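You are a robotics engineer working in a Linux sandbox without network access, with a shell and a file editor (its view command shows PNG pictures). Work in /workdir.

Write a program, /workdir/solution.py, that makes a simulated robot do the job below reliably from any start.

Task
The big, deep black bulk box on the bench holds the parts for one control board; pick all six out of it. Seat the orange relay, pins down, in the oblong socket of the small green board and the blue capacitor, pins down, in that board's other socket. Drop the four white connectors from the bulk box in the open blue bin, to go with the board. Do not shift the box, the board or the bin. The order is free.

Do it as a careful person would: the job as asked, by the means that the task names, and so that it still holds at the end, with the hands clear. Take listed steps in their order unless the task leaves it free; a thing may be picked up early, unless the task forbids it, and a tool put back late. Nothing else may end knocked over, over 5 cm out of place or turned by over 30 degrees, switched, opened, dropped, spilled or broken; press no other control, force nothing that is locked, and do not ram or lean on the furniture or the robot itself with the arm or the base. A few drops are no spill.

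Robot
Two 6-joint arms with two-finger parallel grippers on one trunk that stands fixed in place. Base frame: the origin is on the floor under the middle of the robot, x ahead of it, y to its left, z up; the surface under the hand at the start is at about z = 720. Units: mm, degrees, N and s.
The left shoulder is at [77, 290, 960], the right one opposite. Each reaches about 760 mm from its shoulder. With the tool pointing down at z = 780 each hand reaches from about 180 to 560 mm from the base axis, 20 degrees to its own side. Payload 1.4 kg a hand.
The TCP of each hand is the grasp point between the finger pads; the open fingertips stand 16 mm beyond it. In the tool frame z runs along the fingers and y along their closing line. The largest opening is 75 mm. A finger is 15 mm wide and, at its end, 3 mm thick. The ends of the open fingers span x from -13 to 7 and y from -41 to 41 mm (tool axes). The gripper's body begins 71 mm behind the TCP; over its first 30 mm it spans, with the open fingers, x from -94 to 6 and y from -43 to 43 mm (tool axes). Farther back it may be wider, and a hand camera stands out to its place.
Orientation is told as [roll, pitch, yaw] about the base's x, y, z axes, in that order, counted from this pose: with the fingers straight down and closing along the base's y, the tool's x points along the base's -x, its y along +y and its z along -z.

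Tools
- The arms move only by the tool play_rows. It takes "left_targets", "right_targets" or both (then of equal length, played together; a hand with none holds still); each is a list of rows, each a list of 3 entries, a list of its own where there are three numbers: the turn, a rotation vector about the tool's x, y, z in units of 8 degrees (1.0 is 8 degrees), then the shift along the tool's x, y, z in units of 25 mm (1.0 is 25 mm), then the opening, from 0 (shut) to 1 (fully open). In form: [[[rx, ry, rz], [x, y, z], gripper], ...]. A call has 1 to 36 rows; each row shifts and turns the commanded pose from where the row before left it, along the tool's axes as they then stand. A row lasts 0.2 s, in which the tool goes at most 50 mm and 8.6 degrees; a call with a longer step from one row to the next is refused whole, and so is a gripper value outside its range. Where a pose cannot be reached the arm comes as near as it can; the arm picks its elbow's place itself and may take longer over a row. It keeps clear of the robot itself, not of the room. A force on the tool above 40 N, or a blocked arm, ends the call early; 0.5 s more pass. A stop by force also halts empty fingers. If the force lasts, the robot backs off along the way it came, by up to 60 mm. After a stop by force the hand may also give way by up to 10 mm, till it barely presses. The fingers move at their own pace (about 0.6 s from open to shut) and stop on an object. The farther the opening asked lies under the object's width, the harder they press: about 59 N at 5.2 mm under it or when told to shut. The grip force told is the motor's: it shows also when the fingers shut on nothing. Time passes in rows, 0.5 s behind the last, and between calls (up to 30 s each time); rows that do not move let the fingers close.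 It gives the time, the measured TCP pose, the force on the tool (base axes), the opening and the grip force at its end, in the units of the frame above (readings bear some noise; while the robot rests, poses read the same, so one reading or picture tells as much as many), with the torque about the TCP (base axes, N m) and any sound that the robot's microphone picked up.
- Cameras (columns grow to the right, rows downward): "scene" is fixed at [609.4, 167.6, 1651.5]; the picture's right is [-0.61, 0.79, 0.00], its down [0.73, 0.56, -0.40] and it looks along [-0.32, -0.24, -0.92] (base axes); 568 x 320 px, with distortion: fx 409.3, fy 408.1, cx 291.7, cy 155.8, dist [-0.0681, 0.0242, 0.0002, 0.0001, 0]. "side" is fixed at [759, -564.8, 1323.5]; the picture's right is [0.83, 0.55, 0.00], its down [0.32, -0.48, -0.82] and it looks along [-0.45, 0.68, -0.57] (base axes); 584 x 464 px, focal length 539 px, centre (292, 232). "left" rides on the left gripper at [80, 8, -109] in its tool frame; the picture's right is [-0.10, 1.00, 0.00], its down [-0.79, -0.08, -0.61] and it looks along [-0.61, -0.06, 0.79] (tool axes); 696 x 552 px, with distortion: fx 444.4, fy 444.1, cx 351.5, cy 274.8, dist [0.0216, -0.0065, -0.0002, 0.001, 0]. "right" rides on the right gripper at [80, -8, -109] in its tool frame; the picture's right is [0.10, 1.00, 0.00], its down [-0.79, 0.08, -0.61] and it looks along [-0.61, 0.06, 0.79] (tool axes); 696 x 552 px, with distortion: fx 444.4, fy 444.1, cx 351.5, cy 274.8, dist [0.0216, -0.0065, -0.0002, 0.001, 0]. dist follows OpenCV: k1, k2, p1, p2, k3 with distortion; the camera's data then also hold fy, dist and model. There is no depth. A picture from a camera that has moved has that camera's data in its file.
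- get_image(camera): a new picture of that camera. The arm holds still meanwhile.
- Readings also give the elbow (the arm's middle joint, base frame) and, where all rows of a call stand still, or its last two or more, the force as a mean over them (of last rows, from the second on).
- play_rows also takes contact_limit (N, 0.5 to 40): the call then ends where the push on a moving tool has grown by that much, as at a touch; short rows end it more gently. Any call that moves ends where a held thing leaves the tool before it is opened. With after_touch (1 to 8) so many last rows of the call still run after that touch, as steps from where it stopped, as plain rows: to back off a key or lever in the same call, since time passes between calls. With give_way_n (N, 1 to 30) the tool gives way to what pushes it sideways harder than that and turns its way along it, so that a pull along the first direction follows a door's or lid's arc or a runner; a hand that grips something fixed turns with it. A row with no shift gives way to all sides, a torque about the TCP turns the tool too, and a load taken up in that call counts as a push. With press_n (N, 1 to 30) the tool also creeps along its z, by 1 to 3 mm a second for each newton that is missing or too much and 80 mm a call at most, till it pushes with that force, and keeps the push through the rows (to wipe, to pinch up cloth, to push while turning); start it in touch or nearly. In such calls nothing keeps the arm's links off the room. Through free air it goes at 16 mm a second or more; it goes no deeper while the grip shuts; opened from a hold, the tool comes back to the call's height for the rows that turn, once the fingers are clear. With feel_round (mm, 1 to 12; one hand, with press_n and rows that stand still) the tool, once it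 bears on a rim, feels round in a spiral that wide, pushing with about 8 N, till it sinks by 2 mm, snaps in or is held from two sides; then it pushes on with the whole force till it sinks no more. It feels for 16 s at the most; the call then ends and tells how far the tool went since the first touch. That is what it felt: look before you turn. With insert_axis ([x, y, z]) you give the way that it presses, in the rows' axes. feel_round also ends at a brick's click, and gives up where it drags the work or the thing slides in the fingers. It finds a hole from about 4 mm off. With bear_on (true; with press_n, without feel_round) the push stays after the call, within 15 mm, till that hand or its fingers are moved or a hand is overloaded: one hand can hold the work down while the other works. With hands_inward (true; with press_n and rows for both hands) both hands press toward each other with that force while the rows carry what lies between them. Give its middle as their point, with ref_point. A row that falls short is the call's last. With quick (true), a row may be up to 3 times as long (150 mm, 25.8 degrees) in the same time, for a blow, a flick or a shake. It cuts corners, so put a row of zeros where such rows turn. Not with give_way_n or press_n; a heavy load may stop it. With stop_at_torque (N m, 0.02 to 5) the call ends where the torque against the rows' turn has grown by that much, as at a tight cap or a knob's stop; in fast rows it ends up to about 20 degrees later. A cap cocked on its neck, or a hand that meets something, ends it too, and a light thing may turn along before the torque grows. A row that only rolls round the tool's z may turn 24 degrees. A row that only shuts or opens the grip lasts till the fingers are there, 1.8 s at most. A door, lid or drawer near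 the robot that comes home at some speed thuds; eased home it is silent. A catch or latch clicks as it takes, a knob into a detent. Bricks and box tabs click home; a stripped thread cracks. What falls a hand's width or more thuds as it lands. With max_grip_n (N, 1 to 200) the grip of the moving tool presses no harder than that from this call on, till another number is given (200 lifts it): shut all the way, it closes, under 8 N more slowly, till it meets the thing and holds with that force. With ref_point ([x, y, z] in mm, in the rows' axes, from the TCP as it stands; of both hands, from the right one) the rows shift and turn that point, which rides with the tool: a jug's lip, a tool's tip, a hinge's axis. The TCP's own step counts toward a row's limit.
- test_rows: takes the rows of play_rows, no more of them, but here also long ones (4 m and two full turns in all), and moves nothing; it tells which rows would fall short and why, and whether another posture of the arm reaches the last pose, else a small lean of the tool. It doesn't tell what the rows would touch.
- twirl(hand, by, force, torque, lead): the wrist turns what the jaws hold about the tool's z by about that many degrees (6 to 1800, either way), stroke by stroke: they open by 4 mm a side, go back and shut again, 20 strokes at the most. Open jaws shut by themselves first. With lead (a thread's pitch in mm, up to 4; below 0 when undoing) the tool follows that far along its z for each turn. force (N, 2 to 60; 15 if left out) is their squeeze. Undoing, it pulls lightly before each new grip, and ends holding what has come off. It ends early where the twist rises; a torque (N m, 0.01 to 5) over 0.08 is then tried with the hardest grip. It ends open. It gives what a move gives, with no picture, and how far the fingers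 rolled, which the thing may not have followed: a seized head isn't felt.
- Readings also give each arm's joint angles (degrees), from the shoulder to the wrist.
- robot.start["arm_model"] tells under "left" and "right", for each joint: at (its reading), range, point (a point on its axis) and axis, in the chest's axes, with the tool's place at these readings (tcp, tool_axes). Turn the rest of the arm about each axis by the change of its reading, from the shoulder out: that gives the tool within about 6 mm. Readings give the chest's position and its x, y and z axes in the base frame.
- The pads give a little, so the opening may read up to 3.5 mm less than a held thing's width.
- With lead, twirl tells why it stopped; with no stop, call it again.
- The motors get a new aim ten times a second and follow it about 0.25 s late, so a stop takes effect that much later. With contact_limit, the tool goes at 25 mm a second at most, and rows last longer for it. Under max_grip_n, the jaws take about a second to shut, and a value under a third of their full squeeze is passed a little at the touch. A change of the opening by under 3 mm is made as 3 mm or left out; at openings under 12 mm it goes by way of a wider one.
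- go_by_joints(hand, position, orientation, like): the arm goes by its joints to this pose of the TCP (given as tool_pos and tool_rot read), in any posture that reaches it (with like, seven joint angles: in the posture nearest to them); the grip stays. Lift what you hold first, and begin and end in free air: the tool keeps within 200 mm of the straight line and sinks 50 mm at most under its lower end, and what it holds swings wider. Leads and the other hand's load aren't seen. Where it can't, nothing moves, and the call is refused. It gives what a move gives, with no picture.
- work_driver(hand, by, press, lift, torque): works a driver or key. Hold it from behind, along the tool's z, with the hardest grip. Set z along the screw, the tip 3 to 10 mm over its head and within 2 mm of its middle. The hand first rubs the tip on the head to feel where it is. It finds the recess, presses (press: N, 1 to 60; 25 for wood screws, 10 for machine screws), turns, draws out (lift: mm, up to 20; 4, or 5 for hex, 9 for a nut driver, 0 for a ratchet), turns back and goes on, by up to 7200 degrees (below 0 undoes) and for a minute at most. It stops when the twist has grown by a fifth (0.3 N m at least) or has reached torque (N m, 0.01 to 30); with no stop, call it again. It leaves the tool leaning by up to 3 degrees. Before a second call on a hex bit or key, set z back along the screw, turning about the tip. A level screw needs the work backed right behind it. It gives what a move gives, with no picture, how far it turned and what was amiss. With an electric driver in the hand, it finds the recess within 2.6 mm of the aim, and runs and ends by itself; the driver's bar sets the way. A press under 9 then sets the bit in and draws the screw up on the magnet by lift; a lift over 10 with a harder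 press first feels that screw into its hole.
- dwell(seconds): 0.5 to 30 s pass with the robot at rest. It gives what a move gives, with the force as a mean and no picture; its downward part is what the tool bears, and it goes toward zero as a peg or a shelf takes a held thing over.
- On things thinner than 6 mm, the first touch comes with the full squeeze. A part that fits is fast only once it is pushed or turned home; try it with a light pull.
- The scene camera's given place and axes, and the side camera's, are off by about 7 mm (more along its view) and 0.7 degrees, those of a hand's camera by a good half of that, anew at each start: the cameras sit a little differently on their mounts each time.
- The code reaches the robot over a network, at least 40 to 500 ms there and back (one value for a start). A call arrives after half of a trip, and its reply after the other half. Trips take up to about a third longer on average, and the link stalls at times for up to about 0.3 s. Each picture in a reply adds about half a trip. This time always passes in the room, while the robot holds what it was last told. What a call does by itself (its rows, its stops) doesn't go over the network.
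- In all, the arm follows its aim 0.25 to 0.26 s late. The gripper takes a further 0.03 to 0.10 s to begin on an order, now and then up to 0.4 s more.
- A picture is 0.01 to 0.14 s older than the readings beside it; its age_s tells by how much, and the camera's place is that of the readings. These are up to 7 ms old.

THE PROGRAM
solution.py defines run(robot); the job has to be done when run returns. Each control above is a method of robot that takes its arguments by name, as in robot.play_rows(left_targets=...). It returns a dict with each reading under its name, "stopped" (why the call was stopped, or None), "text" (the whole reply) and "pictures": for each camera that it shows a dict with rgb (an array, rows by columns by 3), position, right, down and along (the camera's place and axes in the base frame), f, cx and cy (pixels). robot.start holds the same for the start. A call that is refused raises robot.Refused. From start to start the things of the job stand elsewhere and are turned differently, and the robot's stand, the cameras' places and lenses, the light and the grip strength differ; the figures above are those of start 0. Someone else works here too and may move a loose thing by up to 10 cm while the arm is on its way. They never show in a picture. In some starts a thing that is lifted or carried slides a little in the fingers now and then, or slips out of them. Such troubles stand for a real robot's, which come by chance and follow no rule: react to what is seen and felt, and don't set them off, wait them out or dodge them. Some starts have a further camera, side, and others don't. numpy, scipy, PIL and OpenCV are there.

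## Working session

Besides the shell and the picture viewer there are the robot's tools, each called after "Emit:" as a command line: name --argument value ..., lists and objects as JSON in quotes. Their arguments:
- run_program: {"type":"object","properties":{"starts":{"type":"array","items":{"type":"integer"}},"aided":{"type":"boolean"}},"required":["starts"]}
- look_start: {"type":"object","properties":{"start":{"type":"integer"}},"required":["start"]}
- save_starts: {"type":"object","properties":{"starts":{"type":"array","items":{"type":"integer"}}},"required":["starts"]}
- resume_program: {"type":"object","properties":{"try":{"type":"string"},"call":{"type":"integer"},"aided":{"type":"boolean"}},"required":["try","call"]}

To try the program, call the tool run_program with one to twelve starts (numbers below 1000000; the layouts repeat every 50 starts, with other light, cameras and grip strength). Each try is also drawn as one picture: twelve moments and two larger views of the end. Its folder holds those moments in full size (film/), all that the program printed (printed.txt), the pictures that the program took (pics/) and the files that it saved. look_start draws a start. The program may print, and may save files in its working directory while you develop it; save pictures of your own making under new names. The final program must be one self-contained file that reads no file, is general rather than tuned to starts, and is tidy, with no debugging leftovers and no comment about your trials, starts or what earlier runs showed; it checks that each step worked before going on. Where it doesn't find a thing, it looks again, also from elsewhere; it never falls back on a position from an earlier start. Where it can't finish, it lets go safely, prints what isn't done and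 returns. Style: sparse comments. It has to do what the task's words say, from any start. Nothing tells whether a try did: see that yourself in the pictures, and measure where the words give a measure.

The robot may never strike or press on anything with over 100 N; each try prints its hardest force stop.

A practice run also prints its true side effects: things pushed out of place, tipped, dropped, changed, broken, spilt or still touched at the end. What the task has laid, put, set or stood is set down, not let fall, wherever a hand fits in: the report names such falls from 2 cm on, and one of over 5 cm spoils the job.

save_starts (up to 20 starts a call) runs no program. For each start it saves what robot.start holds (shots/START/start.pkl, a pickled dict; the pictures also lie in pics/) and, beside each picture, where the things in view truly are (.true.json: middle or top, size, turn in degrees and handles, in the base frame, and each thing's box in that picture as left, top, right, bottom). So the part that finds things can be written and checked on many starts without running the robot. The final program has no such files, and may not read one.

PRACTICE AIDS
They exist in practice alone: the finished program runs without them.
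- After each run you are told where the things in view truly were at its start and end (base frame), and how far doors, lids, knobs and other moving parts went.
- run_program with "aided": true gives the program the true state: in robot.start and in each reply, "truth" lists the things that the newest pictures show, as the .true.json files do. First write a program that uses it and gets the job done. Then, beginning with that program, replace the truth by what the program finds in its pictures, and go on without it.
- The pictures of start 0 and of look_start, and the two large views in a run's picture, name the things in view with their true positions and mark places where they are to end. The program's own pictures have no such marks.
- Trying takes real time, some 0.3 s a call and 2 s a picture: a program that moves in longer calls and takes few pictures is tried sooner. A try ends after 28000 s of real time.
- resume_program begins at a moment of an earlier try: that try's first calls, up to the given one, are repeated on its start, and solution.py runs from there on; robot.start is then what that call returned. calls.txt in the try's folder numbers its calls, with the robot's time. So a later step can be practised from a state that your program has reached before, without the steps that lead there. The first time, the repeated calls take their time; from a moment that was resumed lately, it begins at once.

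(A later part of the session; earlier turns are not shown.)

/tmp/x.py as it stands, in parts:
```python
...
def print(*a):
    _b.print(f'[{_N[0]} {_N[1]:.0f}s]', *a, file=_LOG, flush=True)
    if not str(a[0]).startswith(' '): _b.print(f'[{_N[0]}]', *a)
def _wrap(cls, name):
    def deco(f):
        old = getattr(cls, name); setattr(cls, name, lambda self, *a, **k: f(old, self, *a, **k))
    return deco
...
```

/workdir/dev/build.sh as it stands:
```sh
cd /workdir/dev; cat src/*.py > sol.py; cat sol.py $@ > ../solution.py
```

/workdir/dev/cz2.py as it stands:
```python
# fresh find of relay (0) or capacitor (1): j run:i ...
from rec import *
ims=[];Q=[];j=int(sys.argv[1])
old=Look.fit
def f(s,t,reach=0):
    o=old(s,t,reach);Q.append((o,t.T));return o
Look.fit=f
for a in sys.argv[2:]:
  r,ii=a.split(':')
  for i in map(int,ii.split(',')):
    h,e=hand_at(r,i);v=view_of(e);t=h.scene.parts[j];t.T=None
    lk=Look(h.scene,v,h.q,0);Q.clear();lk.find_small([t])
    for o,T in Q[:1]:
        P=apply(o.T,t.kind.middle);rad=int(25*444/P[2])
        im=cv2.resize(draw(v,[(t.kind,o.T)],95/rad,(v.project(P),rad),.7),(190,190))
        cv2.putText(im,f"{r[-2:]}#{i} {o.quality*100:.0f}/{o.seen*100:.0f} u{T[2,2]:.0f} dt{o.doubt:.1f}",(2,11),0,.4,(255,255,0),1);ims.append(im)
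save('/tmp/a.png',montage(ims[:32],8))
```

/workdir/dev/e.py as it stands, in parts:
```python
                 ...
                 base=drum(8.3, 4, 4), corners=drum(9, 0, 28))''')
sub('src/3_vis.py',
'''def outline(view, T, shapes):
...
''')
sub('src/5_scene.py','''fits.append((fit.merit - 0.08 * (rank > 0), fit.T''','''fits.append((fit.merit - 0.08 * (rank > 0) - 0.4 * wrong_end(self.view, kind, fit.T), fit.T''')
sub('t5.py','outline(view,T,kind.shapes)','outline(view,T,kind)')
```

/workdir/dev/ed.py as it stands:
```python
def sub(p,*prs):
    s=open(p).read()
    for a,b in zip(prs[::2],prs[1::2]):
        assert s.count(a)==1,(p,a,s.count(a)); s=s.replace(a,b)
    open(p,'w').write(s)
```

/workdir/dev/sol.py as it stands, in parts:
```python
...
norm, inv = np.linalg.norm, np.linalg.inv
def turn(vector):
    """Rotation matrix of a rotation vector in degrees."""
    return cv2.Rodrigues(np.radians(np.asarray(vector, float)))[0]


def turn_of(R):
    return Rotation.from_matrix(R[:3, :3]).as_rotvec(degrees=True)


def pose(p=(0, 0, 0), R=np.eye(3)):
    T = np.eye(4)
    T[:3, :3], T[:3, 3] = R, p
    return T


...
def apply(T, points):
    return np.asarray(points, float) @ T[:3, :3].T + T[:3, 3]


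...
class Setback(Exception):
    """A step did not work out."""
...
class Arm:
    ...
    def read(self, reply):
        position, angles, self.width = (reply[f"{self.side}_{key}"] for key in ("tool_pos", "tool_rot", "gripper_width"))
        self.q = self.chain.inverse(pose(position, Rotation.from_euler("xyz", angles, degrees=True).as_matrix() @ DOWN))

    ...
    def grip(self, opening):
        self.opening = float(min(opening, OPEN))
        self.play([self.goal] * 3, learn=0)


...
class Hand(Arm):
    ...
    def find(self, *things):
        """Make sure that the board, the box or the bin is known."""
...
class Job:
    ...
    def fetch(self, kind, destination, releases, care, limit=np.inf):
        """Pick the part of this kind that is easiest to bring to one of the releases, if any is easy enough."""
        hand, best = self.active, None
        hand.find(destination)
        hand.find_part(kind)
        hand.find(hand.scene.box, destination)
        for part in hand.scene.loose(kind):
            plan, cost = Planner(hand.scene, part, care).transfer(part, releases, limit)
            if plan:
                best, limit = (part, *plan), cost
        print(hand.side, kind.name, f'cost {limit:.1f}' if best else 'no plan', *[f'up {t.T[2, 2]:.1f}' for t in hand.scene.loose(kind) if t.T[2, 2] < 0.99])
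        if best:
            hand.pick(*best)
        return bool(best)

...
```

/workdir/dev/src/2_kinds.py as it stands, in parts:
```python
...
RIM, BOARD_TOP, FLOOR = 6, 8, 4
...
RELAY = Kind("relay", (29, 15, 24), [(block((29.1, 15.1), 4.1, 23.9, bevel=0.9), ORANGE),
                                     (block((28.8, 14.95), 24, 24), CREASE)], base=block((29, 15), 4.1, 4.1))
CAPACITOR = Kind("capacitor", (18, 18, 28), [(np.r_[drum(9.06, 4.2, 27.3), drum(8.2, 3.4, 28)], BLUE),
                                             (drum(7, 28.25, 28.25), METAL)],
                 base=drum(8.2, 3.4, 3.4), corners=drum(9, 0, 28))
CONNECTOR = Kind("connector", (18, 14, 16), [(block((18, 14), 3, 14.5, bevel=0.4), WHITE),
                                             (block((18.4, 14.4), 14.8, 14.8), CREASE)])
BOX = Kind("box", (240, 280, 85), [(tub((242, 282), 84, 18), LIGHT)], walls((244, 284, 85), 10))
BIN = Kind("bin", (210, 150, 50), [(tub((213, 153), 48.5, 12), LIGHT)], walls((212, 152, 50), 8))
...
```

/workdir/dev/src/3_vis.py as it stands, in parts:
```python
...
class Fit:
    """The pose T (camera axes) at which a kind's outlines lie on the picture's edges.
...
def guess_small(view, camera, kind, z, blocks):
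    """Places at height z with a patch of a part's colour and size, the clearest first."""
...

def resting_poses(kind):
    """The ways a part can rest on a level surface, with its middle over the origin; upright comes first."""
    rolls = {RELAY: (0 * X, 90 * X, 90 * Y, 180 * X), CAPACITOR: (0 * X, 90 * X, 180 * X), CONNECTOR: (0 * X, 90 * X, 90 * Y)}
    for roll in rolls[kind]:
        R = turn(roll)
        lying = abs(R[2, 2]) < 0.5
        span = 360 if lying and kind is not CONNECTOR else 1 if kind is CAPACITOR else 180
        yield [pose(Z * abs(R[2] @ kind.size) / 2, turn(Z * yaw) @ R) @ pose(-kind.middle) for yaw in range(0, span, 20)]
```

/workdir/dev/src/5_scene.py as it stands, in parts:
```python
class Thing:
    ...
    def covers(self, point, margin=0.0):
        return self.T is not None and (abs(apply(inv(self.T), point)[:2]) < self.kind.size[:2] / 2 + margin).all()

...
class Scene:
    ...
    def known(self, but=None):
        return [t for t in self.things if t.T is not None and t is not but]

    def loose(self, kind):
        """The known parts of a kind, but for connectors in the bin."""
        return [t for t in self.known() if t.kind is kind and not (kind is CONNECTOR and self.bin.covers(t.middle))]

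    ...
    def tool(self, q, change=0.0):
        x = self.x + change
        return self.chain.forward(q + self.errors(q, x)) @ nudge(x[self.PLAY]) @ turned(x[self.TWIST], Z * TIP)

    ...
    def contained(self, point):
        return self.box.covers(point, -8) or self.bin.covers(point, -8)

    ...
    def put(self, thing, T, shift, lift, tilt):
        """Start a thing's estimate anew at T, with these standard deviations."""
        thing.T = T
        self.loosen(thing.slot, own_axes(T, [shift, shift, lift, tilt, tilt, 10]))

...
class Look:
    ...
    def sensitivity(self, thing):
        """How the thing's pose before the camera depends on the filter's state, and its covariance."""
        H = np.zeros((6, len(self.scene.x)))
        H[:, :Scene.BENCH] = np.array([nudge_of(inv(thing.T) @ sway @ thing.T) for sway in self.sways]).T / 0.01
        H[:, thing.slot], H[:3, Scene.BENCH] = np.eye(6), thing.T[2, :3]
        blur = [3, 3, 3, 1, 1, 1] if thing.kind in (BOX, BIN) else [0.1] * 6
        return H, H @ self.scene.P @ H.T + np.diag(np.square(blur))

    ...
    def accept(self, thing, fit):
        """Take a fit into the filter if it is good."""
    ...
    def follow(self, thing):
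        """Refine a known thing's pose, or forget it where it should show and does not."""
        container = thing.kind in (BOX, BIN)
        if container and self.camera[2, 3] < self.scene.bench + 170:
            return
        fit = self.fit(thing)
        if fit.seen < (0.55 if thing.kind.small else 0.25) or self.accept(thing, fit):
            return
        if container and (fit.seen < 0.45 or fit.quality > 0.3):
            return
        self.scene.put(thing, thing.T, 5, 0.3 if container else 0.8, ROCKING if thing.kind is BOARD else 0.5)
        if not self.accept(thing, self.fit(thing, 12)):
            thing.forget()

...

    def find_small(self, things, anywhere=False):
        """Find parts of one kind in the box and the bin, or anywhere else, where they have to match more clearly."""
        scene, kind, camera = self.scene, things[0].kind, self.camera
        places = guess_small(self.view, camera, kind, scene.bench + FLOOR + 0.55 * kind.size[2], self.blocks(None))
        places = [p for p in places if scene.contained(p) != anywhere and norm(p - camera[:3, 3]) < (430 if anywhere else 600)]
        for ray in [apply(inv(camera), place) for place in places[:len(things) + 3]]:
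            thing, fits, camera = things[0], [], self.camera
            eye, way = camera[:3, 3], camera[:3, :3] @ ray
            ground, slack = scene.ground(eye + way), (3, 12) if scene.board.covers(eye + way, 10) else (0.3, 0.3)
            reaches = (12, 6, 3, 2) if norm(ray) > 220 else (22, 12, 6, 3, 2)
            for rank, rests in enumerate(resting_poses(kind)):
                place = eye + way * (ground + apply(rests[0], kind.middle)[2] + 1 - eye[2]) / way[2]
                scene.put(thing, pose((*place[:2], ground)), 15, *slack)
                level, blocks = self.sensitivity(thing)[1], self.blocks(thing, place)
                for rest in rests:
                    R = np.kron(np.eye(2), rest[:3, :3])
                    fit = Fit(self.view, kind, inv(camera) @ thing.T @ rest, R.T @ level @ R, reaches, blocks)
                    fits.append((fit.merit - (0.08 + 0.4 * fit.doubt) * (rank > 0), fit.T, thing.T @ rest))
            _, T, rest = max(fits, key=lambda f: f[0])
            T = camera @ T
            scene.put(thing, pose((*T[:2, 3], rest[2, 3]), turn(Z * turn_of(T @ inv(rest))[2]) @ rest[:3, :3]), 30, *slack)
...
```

View /tmp/a.png

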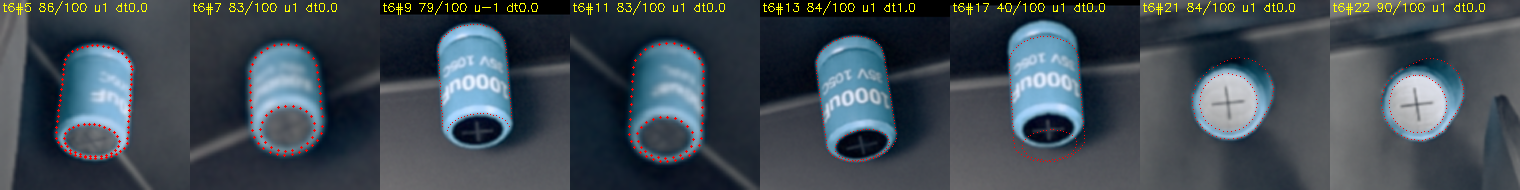

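```bash
cd /workdir/dev; python3 - <<'E'
from ed import sub
sub('src/5_scene.py','''            for rank, rests in enumerate(resting_poses(kind)):
                place = eye + way * (ground + apply(rests[0], kind.middle)[2] + 1 - eye[2]) / way[2]
''','''            for (rank, rests), lift in itertools.product(enumerate(resting_poses(kind)), (1, -4, 6)):
                if rank and lift != 1:
                    continue
                place = eye + way * (ground + apply(rests[0], kind.middle)[2] + lift - eye[2]) / way[2]
''')
E
bash build.sh dbg.py; python3 cz2.py 1 019_start6:5,7,9,11,13,17,21,22; cp /tmp/a.png /tmp/b.png; OMP_NUM_THREADS=1 python3 crop.py; python3 -c "
import cv2,numpy as np
a=cv2.imread('/tmp/a.png');b=cv2.imread('/tmp/b.png');b=cv2.resize(b,(a.shape[1],190));cv2.imwrite('/tmp/a.png',cv2.resize(np.r_[b,a],None,fx=.85,fy=.85,interpolation=cv2.INTER_AREA))"
```

```text
(no output)
```

View /tmp/a.png

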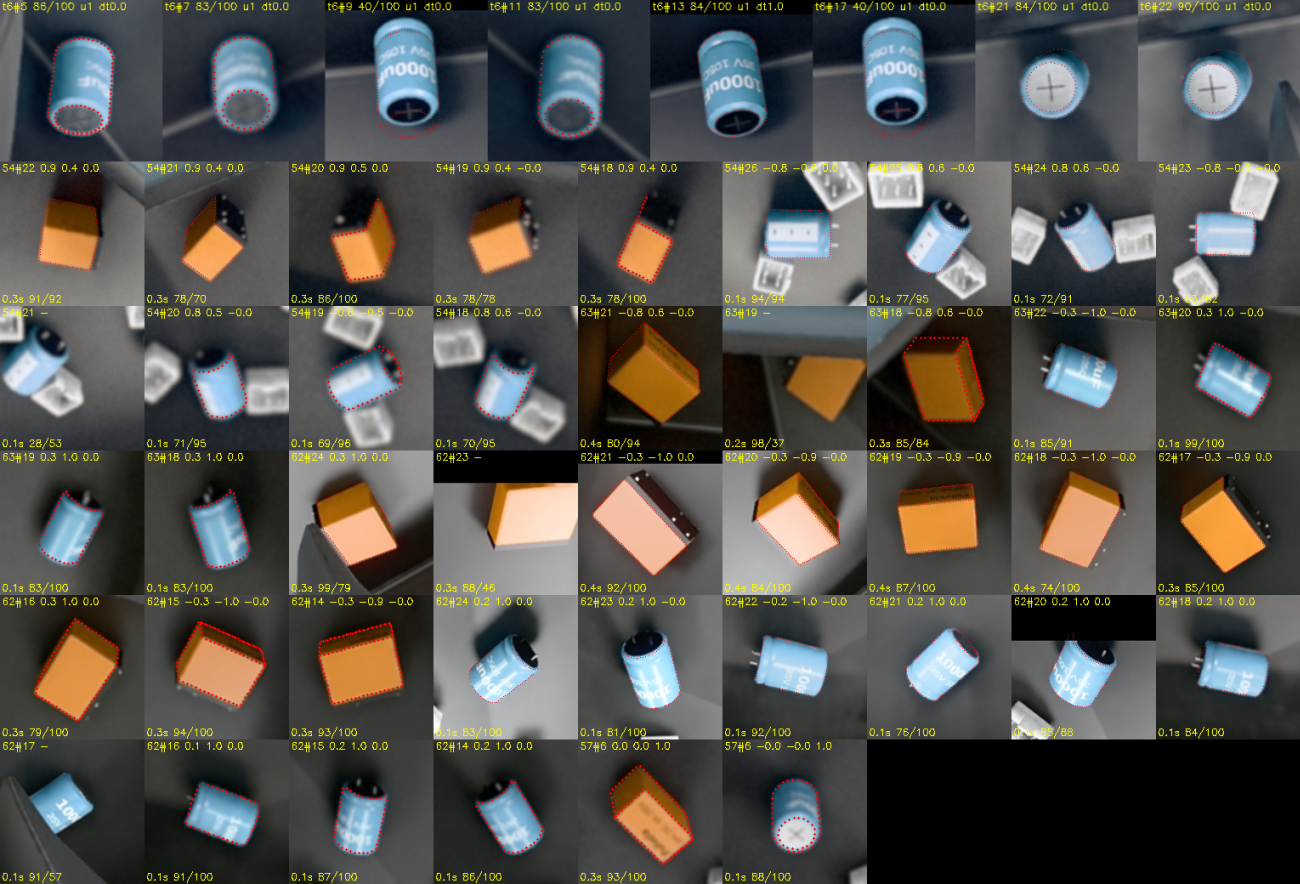

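```bash
cd /workdir/dev; python3 - <<'E'
s=open('src/5_scene.py').read()
a=s.index('    def find_small(')
s=s[:a]+'''    def guess_rest(self, thing, way):
        """Put a part in the resting pose that matches best, near the point that lies this way from the camera."""
        scene, kind, camera, fits = self.scene, thing.kind, self.camera, []
        eye = camera[:3, 3]
        ground, blocks = scene.ground(eye + way), self.blocks(thing, eye + way)
        slack = (3, 12) if scene.board.covers(eye + way, 10) else (0.3, 0.3)
        reaches = (12, 6, 3, 2) if norm(way) > 220 else (22, 12, 6, 3, 2)

        def resting(R, sight, lift=0):
            height = ground + abs(R[2] @ kind.size) / 2
            return pose((*(eye + sight * (height + lift - eye[2]) / sight[2])[:2], height), R) @ pose(-kind.middle)

        scene.put(thing, resting(np.eye(3), way), 15, *slack)
        level = self.sensitivity(thing)[1]
        for R in resting_turns(kind):
            upright, both = R[2, 2] > 0.9, np.kron(np.eye(2), R)
            for lift in (1, -4, 6) if upright else (1,):
                fit = Fit(self.view, kind, inv(camera) @ resting(R, way, lift), both.T @ level @ both, reaches, blocks)
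                fits.append((fit.merit - (0 if upright else 0.08 + 0.4 * fit.doubt), camera @ fit.T, R))
        _, T, R = max(fits, key=lambda f: f[0])
        R = turn(Z * turn_of(T[:3, :3] @ R.T)) @ R
        scene.put(thing, resting(R, apply(T, kind.middle) - eye), 30, *slack)

    def find_small(self, things, anywhere=False):
        """Find parts of one kind in the box and the bin, or anywhere else, where they have to match more clearly."""
        scene, kind, camera = self.scene, things[0].kind, self.camera
        places = guess_small(self.view, camera, kind, scene.bench + FLOOR + 0.55 * kind.size[2], self.blocks(None))
        places = [p for p in places if scene.contained(p) != anywhere and norm(p - camera[:3, 3]) < (430 if anywhere else 600)]
        for ray in [apply(inv(camera), place) for place in places[:len(things) + 3]]:
            thing = next((t for t in things if t.T is None), None)
            if thing is None:
                return
            self.guess_rest(thing, self.camera[:3, :3] @ ray)
            fit = self.fit(thing, 6)
            crowded = any(t.kind.small and norm(t.middle - thing.middle) < 12 for t in scene.known(thing))
            clear = fit.seen > 0.6 and fit.quality * np.sqrt(fit.seen) > (0.74 if anywhere else 0.57)
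            if crowded or not clear or not self.accept(thing, fit):
                thing.T = None


'''
open('src/5_scene.py','w').write(s)
s=open('src/3_vis.py').read()
a=s.index('def resting_poses(')
s=s[:a]+'''def resting_turns(kind):
    """The orientations in which a part can rest on a level surface, as far as they look different."""
    rolls = {RELAY: (90 * X, 90 * Y, 180 * X), CAPACITOR: (90 * X, 180 * X), CONNECTOR: (90 * X, 90 * Y)}
    for roll in (0 * X, *rolls[kind]):
        span = 360 if norm(roll) == 90 and kind is not CONNECTOR else 1 if kind is CAPACITOR else 180
        yield from (turn(Z * yaw) @ turn(roll) for yaw in range(0, span, 20))


'''
open('src/3_vis.py','w').write(s)
E
bash build.sh dbg.py; python3 cz2.py 1 019_start6:5,7,9,11,13,17,21,22; cp /tmp/a.png /tmp/b.png; OMP_NUM_THREADS=1 python3 crop.py; python3 -c "
import cv2,numpy as np
a=cv2.imread('/tmp/a.png');b=cv2.imread('/tmp/b.png');b=cv2.resize(b,(a.shape[1],190));cv2.imwrite('/tmp/a.png',cv2.resize(np.r_[b,a],None,fx=.85,fy=.85,interpolation=cv2.INTER_AREA))"; OMP_NUM_THREADS=1 timeout 500 python3 rp.py 019_start6:60 019_start8:80 019_start18:90 019_start16 019_start5 019_start13
```

```text
019_start6 22s 0r+boa[434,-126,723]t0 2r+rel[405,51,735]t0 2r+cap[464,51,737]t0 2r+box 5-cap 5r+cap[521,117,738]t0 33r+cap[411,-136,742]t0 46r+rel[470,-140,739]t0 47r+bin END [[467, 145], [472, 105], [412, 146], [686, -77]]
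019_start8 26s 0r+boa[417,-177,725]t0 3r+rel[382,104,736]t0 3r+cap[442,103,738]t0 3r+box 18r+cap[403,-151,739]t0 30-cap 31r+cap[402,-153,739]t6 32r+rel[409,-211,734]t5 33r+bin END [[438, 201], [343, 94], [641, -4]]
019_start18 32s 0r+boa[393,-171,724]t0 2r+rel[414,106,736]t0 2r+cap[474,108,738]t0 2r+box 43r+rel[427,-167,738]t2 61r+cap[372,-196,740]t1 64l+box END [[474, 160], [469, 200], [380, 93], [409, 160]]
019_start16 43s 0r+boa[458,-133,723]t0 3r+rel[399,59,735]t0 3r+cap[458,61,737]t0 3r+box 16r+rel[475,-115,739]t0 28r+cap[456,-173,742]t1 29r+bin 48l+box 62l+con[680,-24,725]t90 78-box 83r+box END [[611, -10], [613, -106], [629, -79], [642, -51]]
019_start5 35s 2r+rel[303,103,735]t0 2r+cap[363,102,737]t0 2r+box 3r+boa[377,-170,724]t0 17r+rel[344,-156,739]t1 34r+cap[403,-160,742]t1 35r+bin 67l+box END [[535, 41], [541, 7], [526, -36]]
SLID 0.6536722331293511 0.8783839141787053 [ 3.4 -0.9 -5.5 -1.0  2.1 -0.2]
019_start13 33s 0r+boa[359,-162,723]t0 1l+rel[371,4,737]t0 1l+cap[430,4,739]t0 1l+box 2r+rel[350,6,735]t0 2r+cap[410,7,737]t0 2r+box 15r+cap[379,-149,741]t1 29r+rel[320,-151,739]t1 30r+bin END [[565, -134], [581, -95], [614, -159], [574, -152]]
```

View /tmp/a.png

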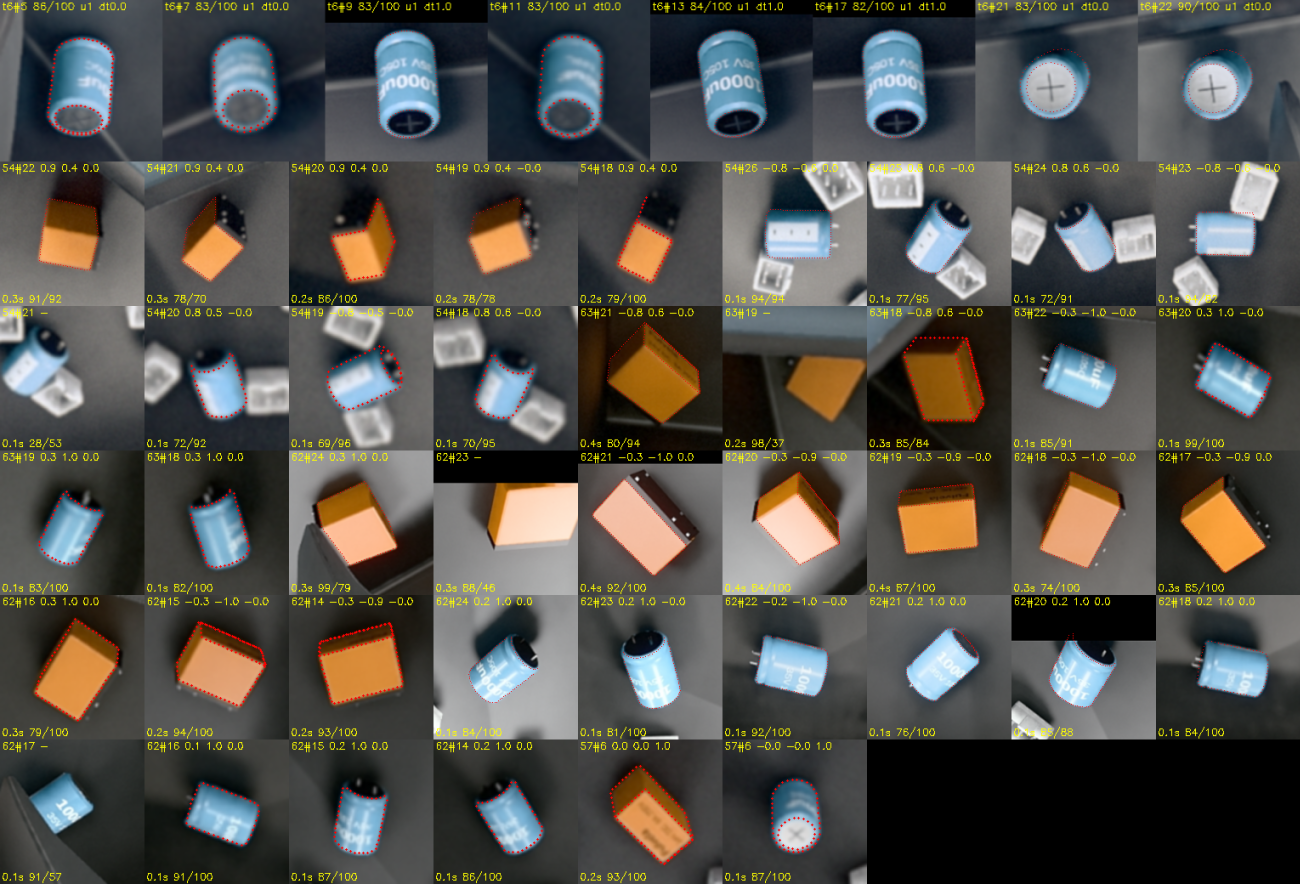

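```bash
cd /workdir/dev; python3 - <<'E'
from ed import sub
sub('src/5_scene.py','''        if container and self.camera[2, 3] < self.scene.bench + 170:
            return
''','''        if container and apply(inv(self.camera) @ thing.T, thing.kind.corners)[:, 2].min() < 50:
            return
''')
sub('src/9_job.py','''        hand.find(hand.scene.box, destination)
''','''        if not all(hand.scene.box.covers(part.middle) for part in hand.scene.loose(kind)):
            hand.find(hand.scene.box, hand.scene.bin)
        hand.find(hand.scene.box, destination)
''')
E
cat > inj.py <<'E'


# ---- development: drop each kind once on its way ----
_DONE = set()
@_wrap(Arm, 'play')
def _(old, self, path, *a, **k):
    h = getattr(self, 'held', None)
    if h and h.kind not in _DONE and len(path) > 11 and abs(path[-1][0] - path[0][0]) > 12:
        _DONE.add(h.kind); rng = np.random.default_rng(int(abs(self.robot.start['right_tool_pos'][0]) * 10) + len(_DONE))
        old(self, path[:max(1, int(len(path) * rng.uniform(.15, .95)))]); print('INJECT', h.kind.name, self.tool[:3, 3])
        self.grip(self.width + 8); self.grip(0); raise Setback('injected')
    old(self, path, *a, **k)
E
cat dbg.py inj.py > /tmp/x.py; bash build.sh /tmp/x.py; grep -n "def fetch" -A14 sol.py
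```

```text
1180:    def fetch(self, kind, destination, releases, care, limit=np.inf):
1181-        """Pick the part of this kind that is easiest to bring to one of the releases, if any is easy enough."""
1182-        hand, best = self.active, None
1183-        hand.find(destination)
1184-        hand.find_part(kind)
1185-        if not all(hand.scene.box.covers(part.middle) for part in hand.scene.loose(kind)):
1186-            hand.find(hand.scene.box, hand.scene.bin)
1187-        hand.find(hand.scene.box, destination)
1188-        for part in hand.scene.loose(kind):
1189-            plan, cost = Planner(hand.scene, part, care).transfer(part, releases, limit)
1190-            if plan:
1191-                best, limit = (part, *plan), cost
1192-        print(hand.side, kind.name, f'cost {limit:.1f}' if best else 'no plan', *[f'up {t.T[2, 2]:.1f}' for t in hand.scene.loose(kind) if t.T[2, 2] < 0.99])
1193-        if best:
1194-            hand.pick(*best)
```

```bash
cd /workdir/dev; python3 - <<'E'
from ed import sub
sub('src/5_scene.py','''        container = thing.kind in (BOX, BIN)
        if container and apply(inv(self.camera) @ thing.T, thing.kind.corners)[:, 2].min() < 50:
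            return
''','''        container, camera = thing.kind in (BOX, BIN), self.camera
        nearest = apply(inv(camera) @ thing.T, thing.kind.corners)[:, 2].min()
        if container and (nearest < 50 or camera[2, 3] < self.scene.bench + 170):
            return
''')
E
bash build.sh /tmp/x.py
```

```text
(no output)
```

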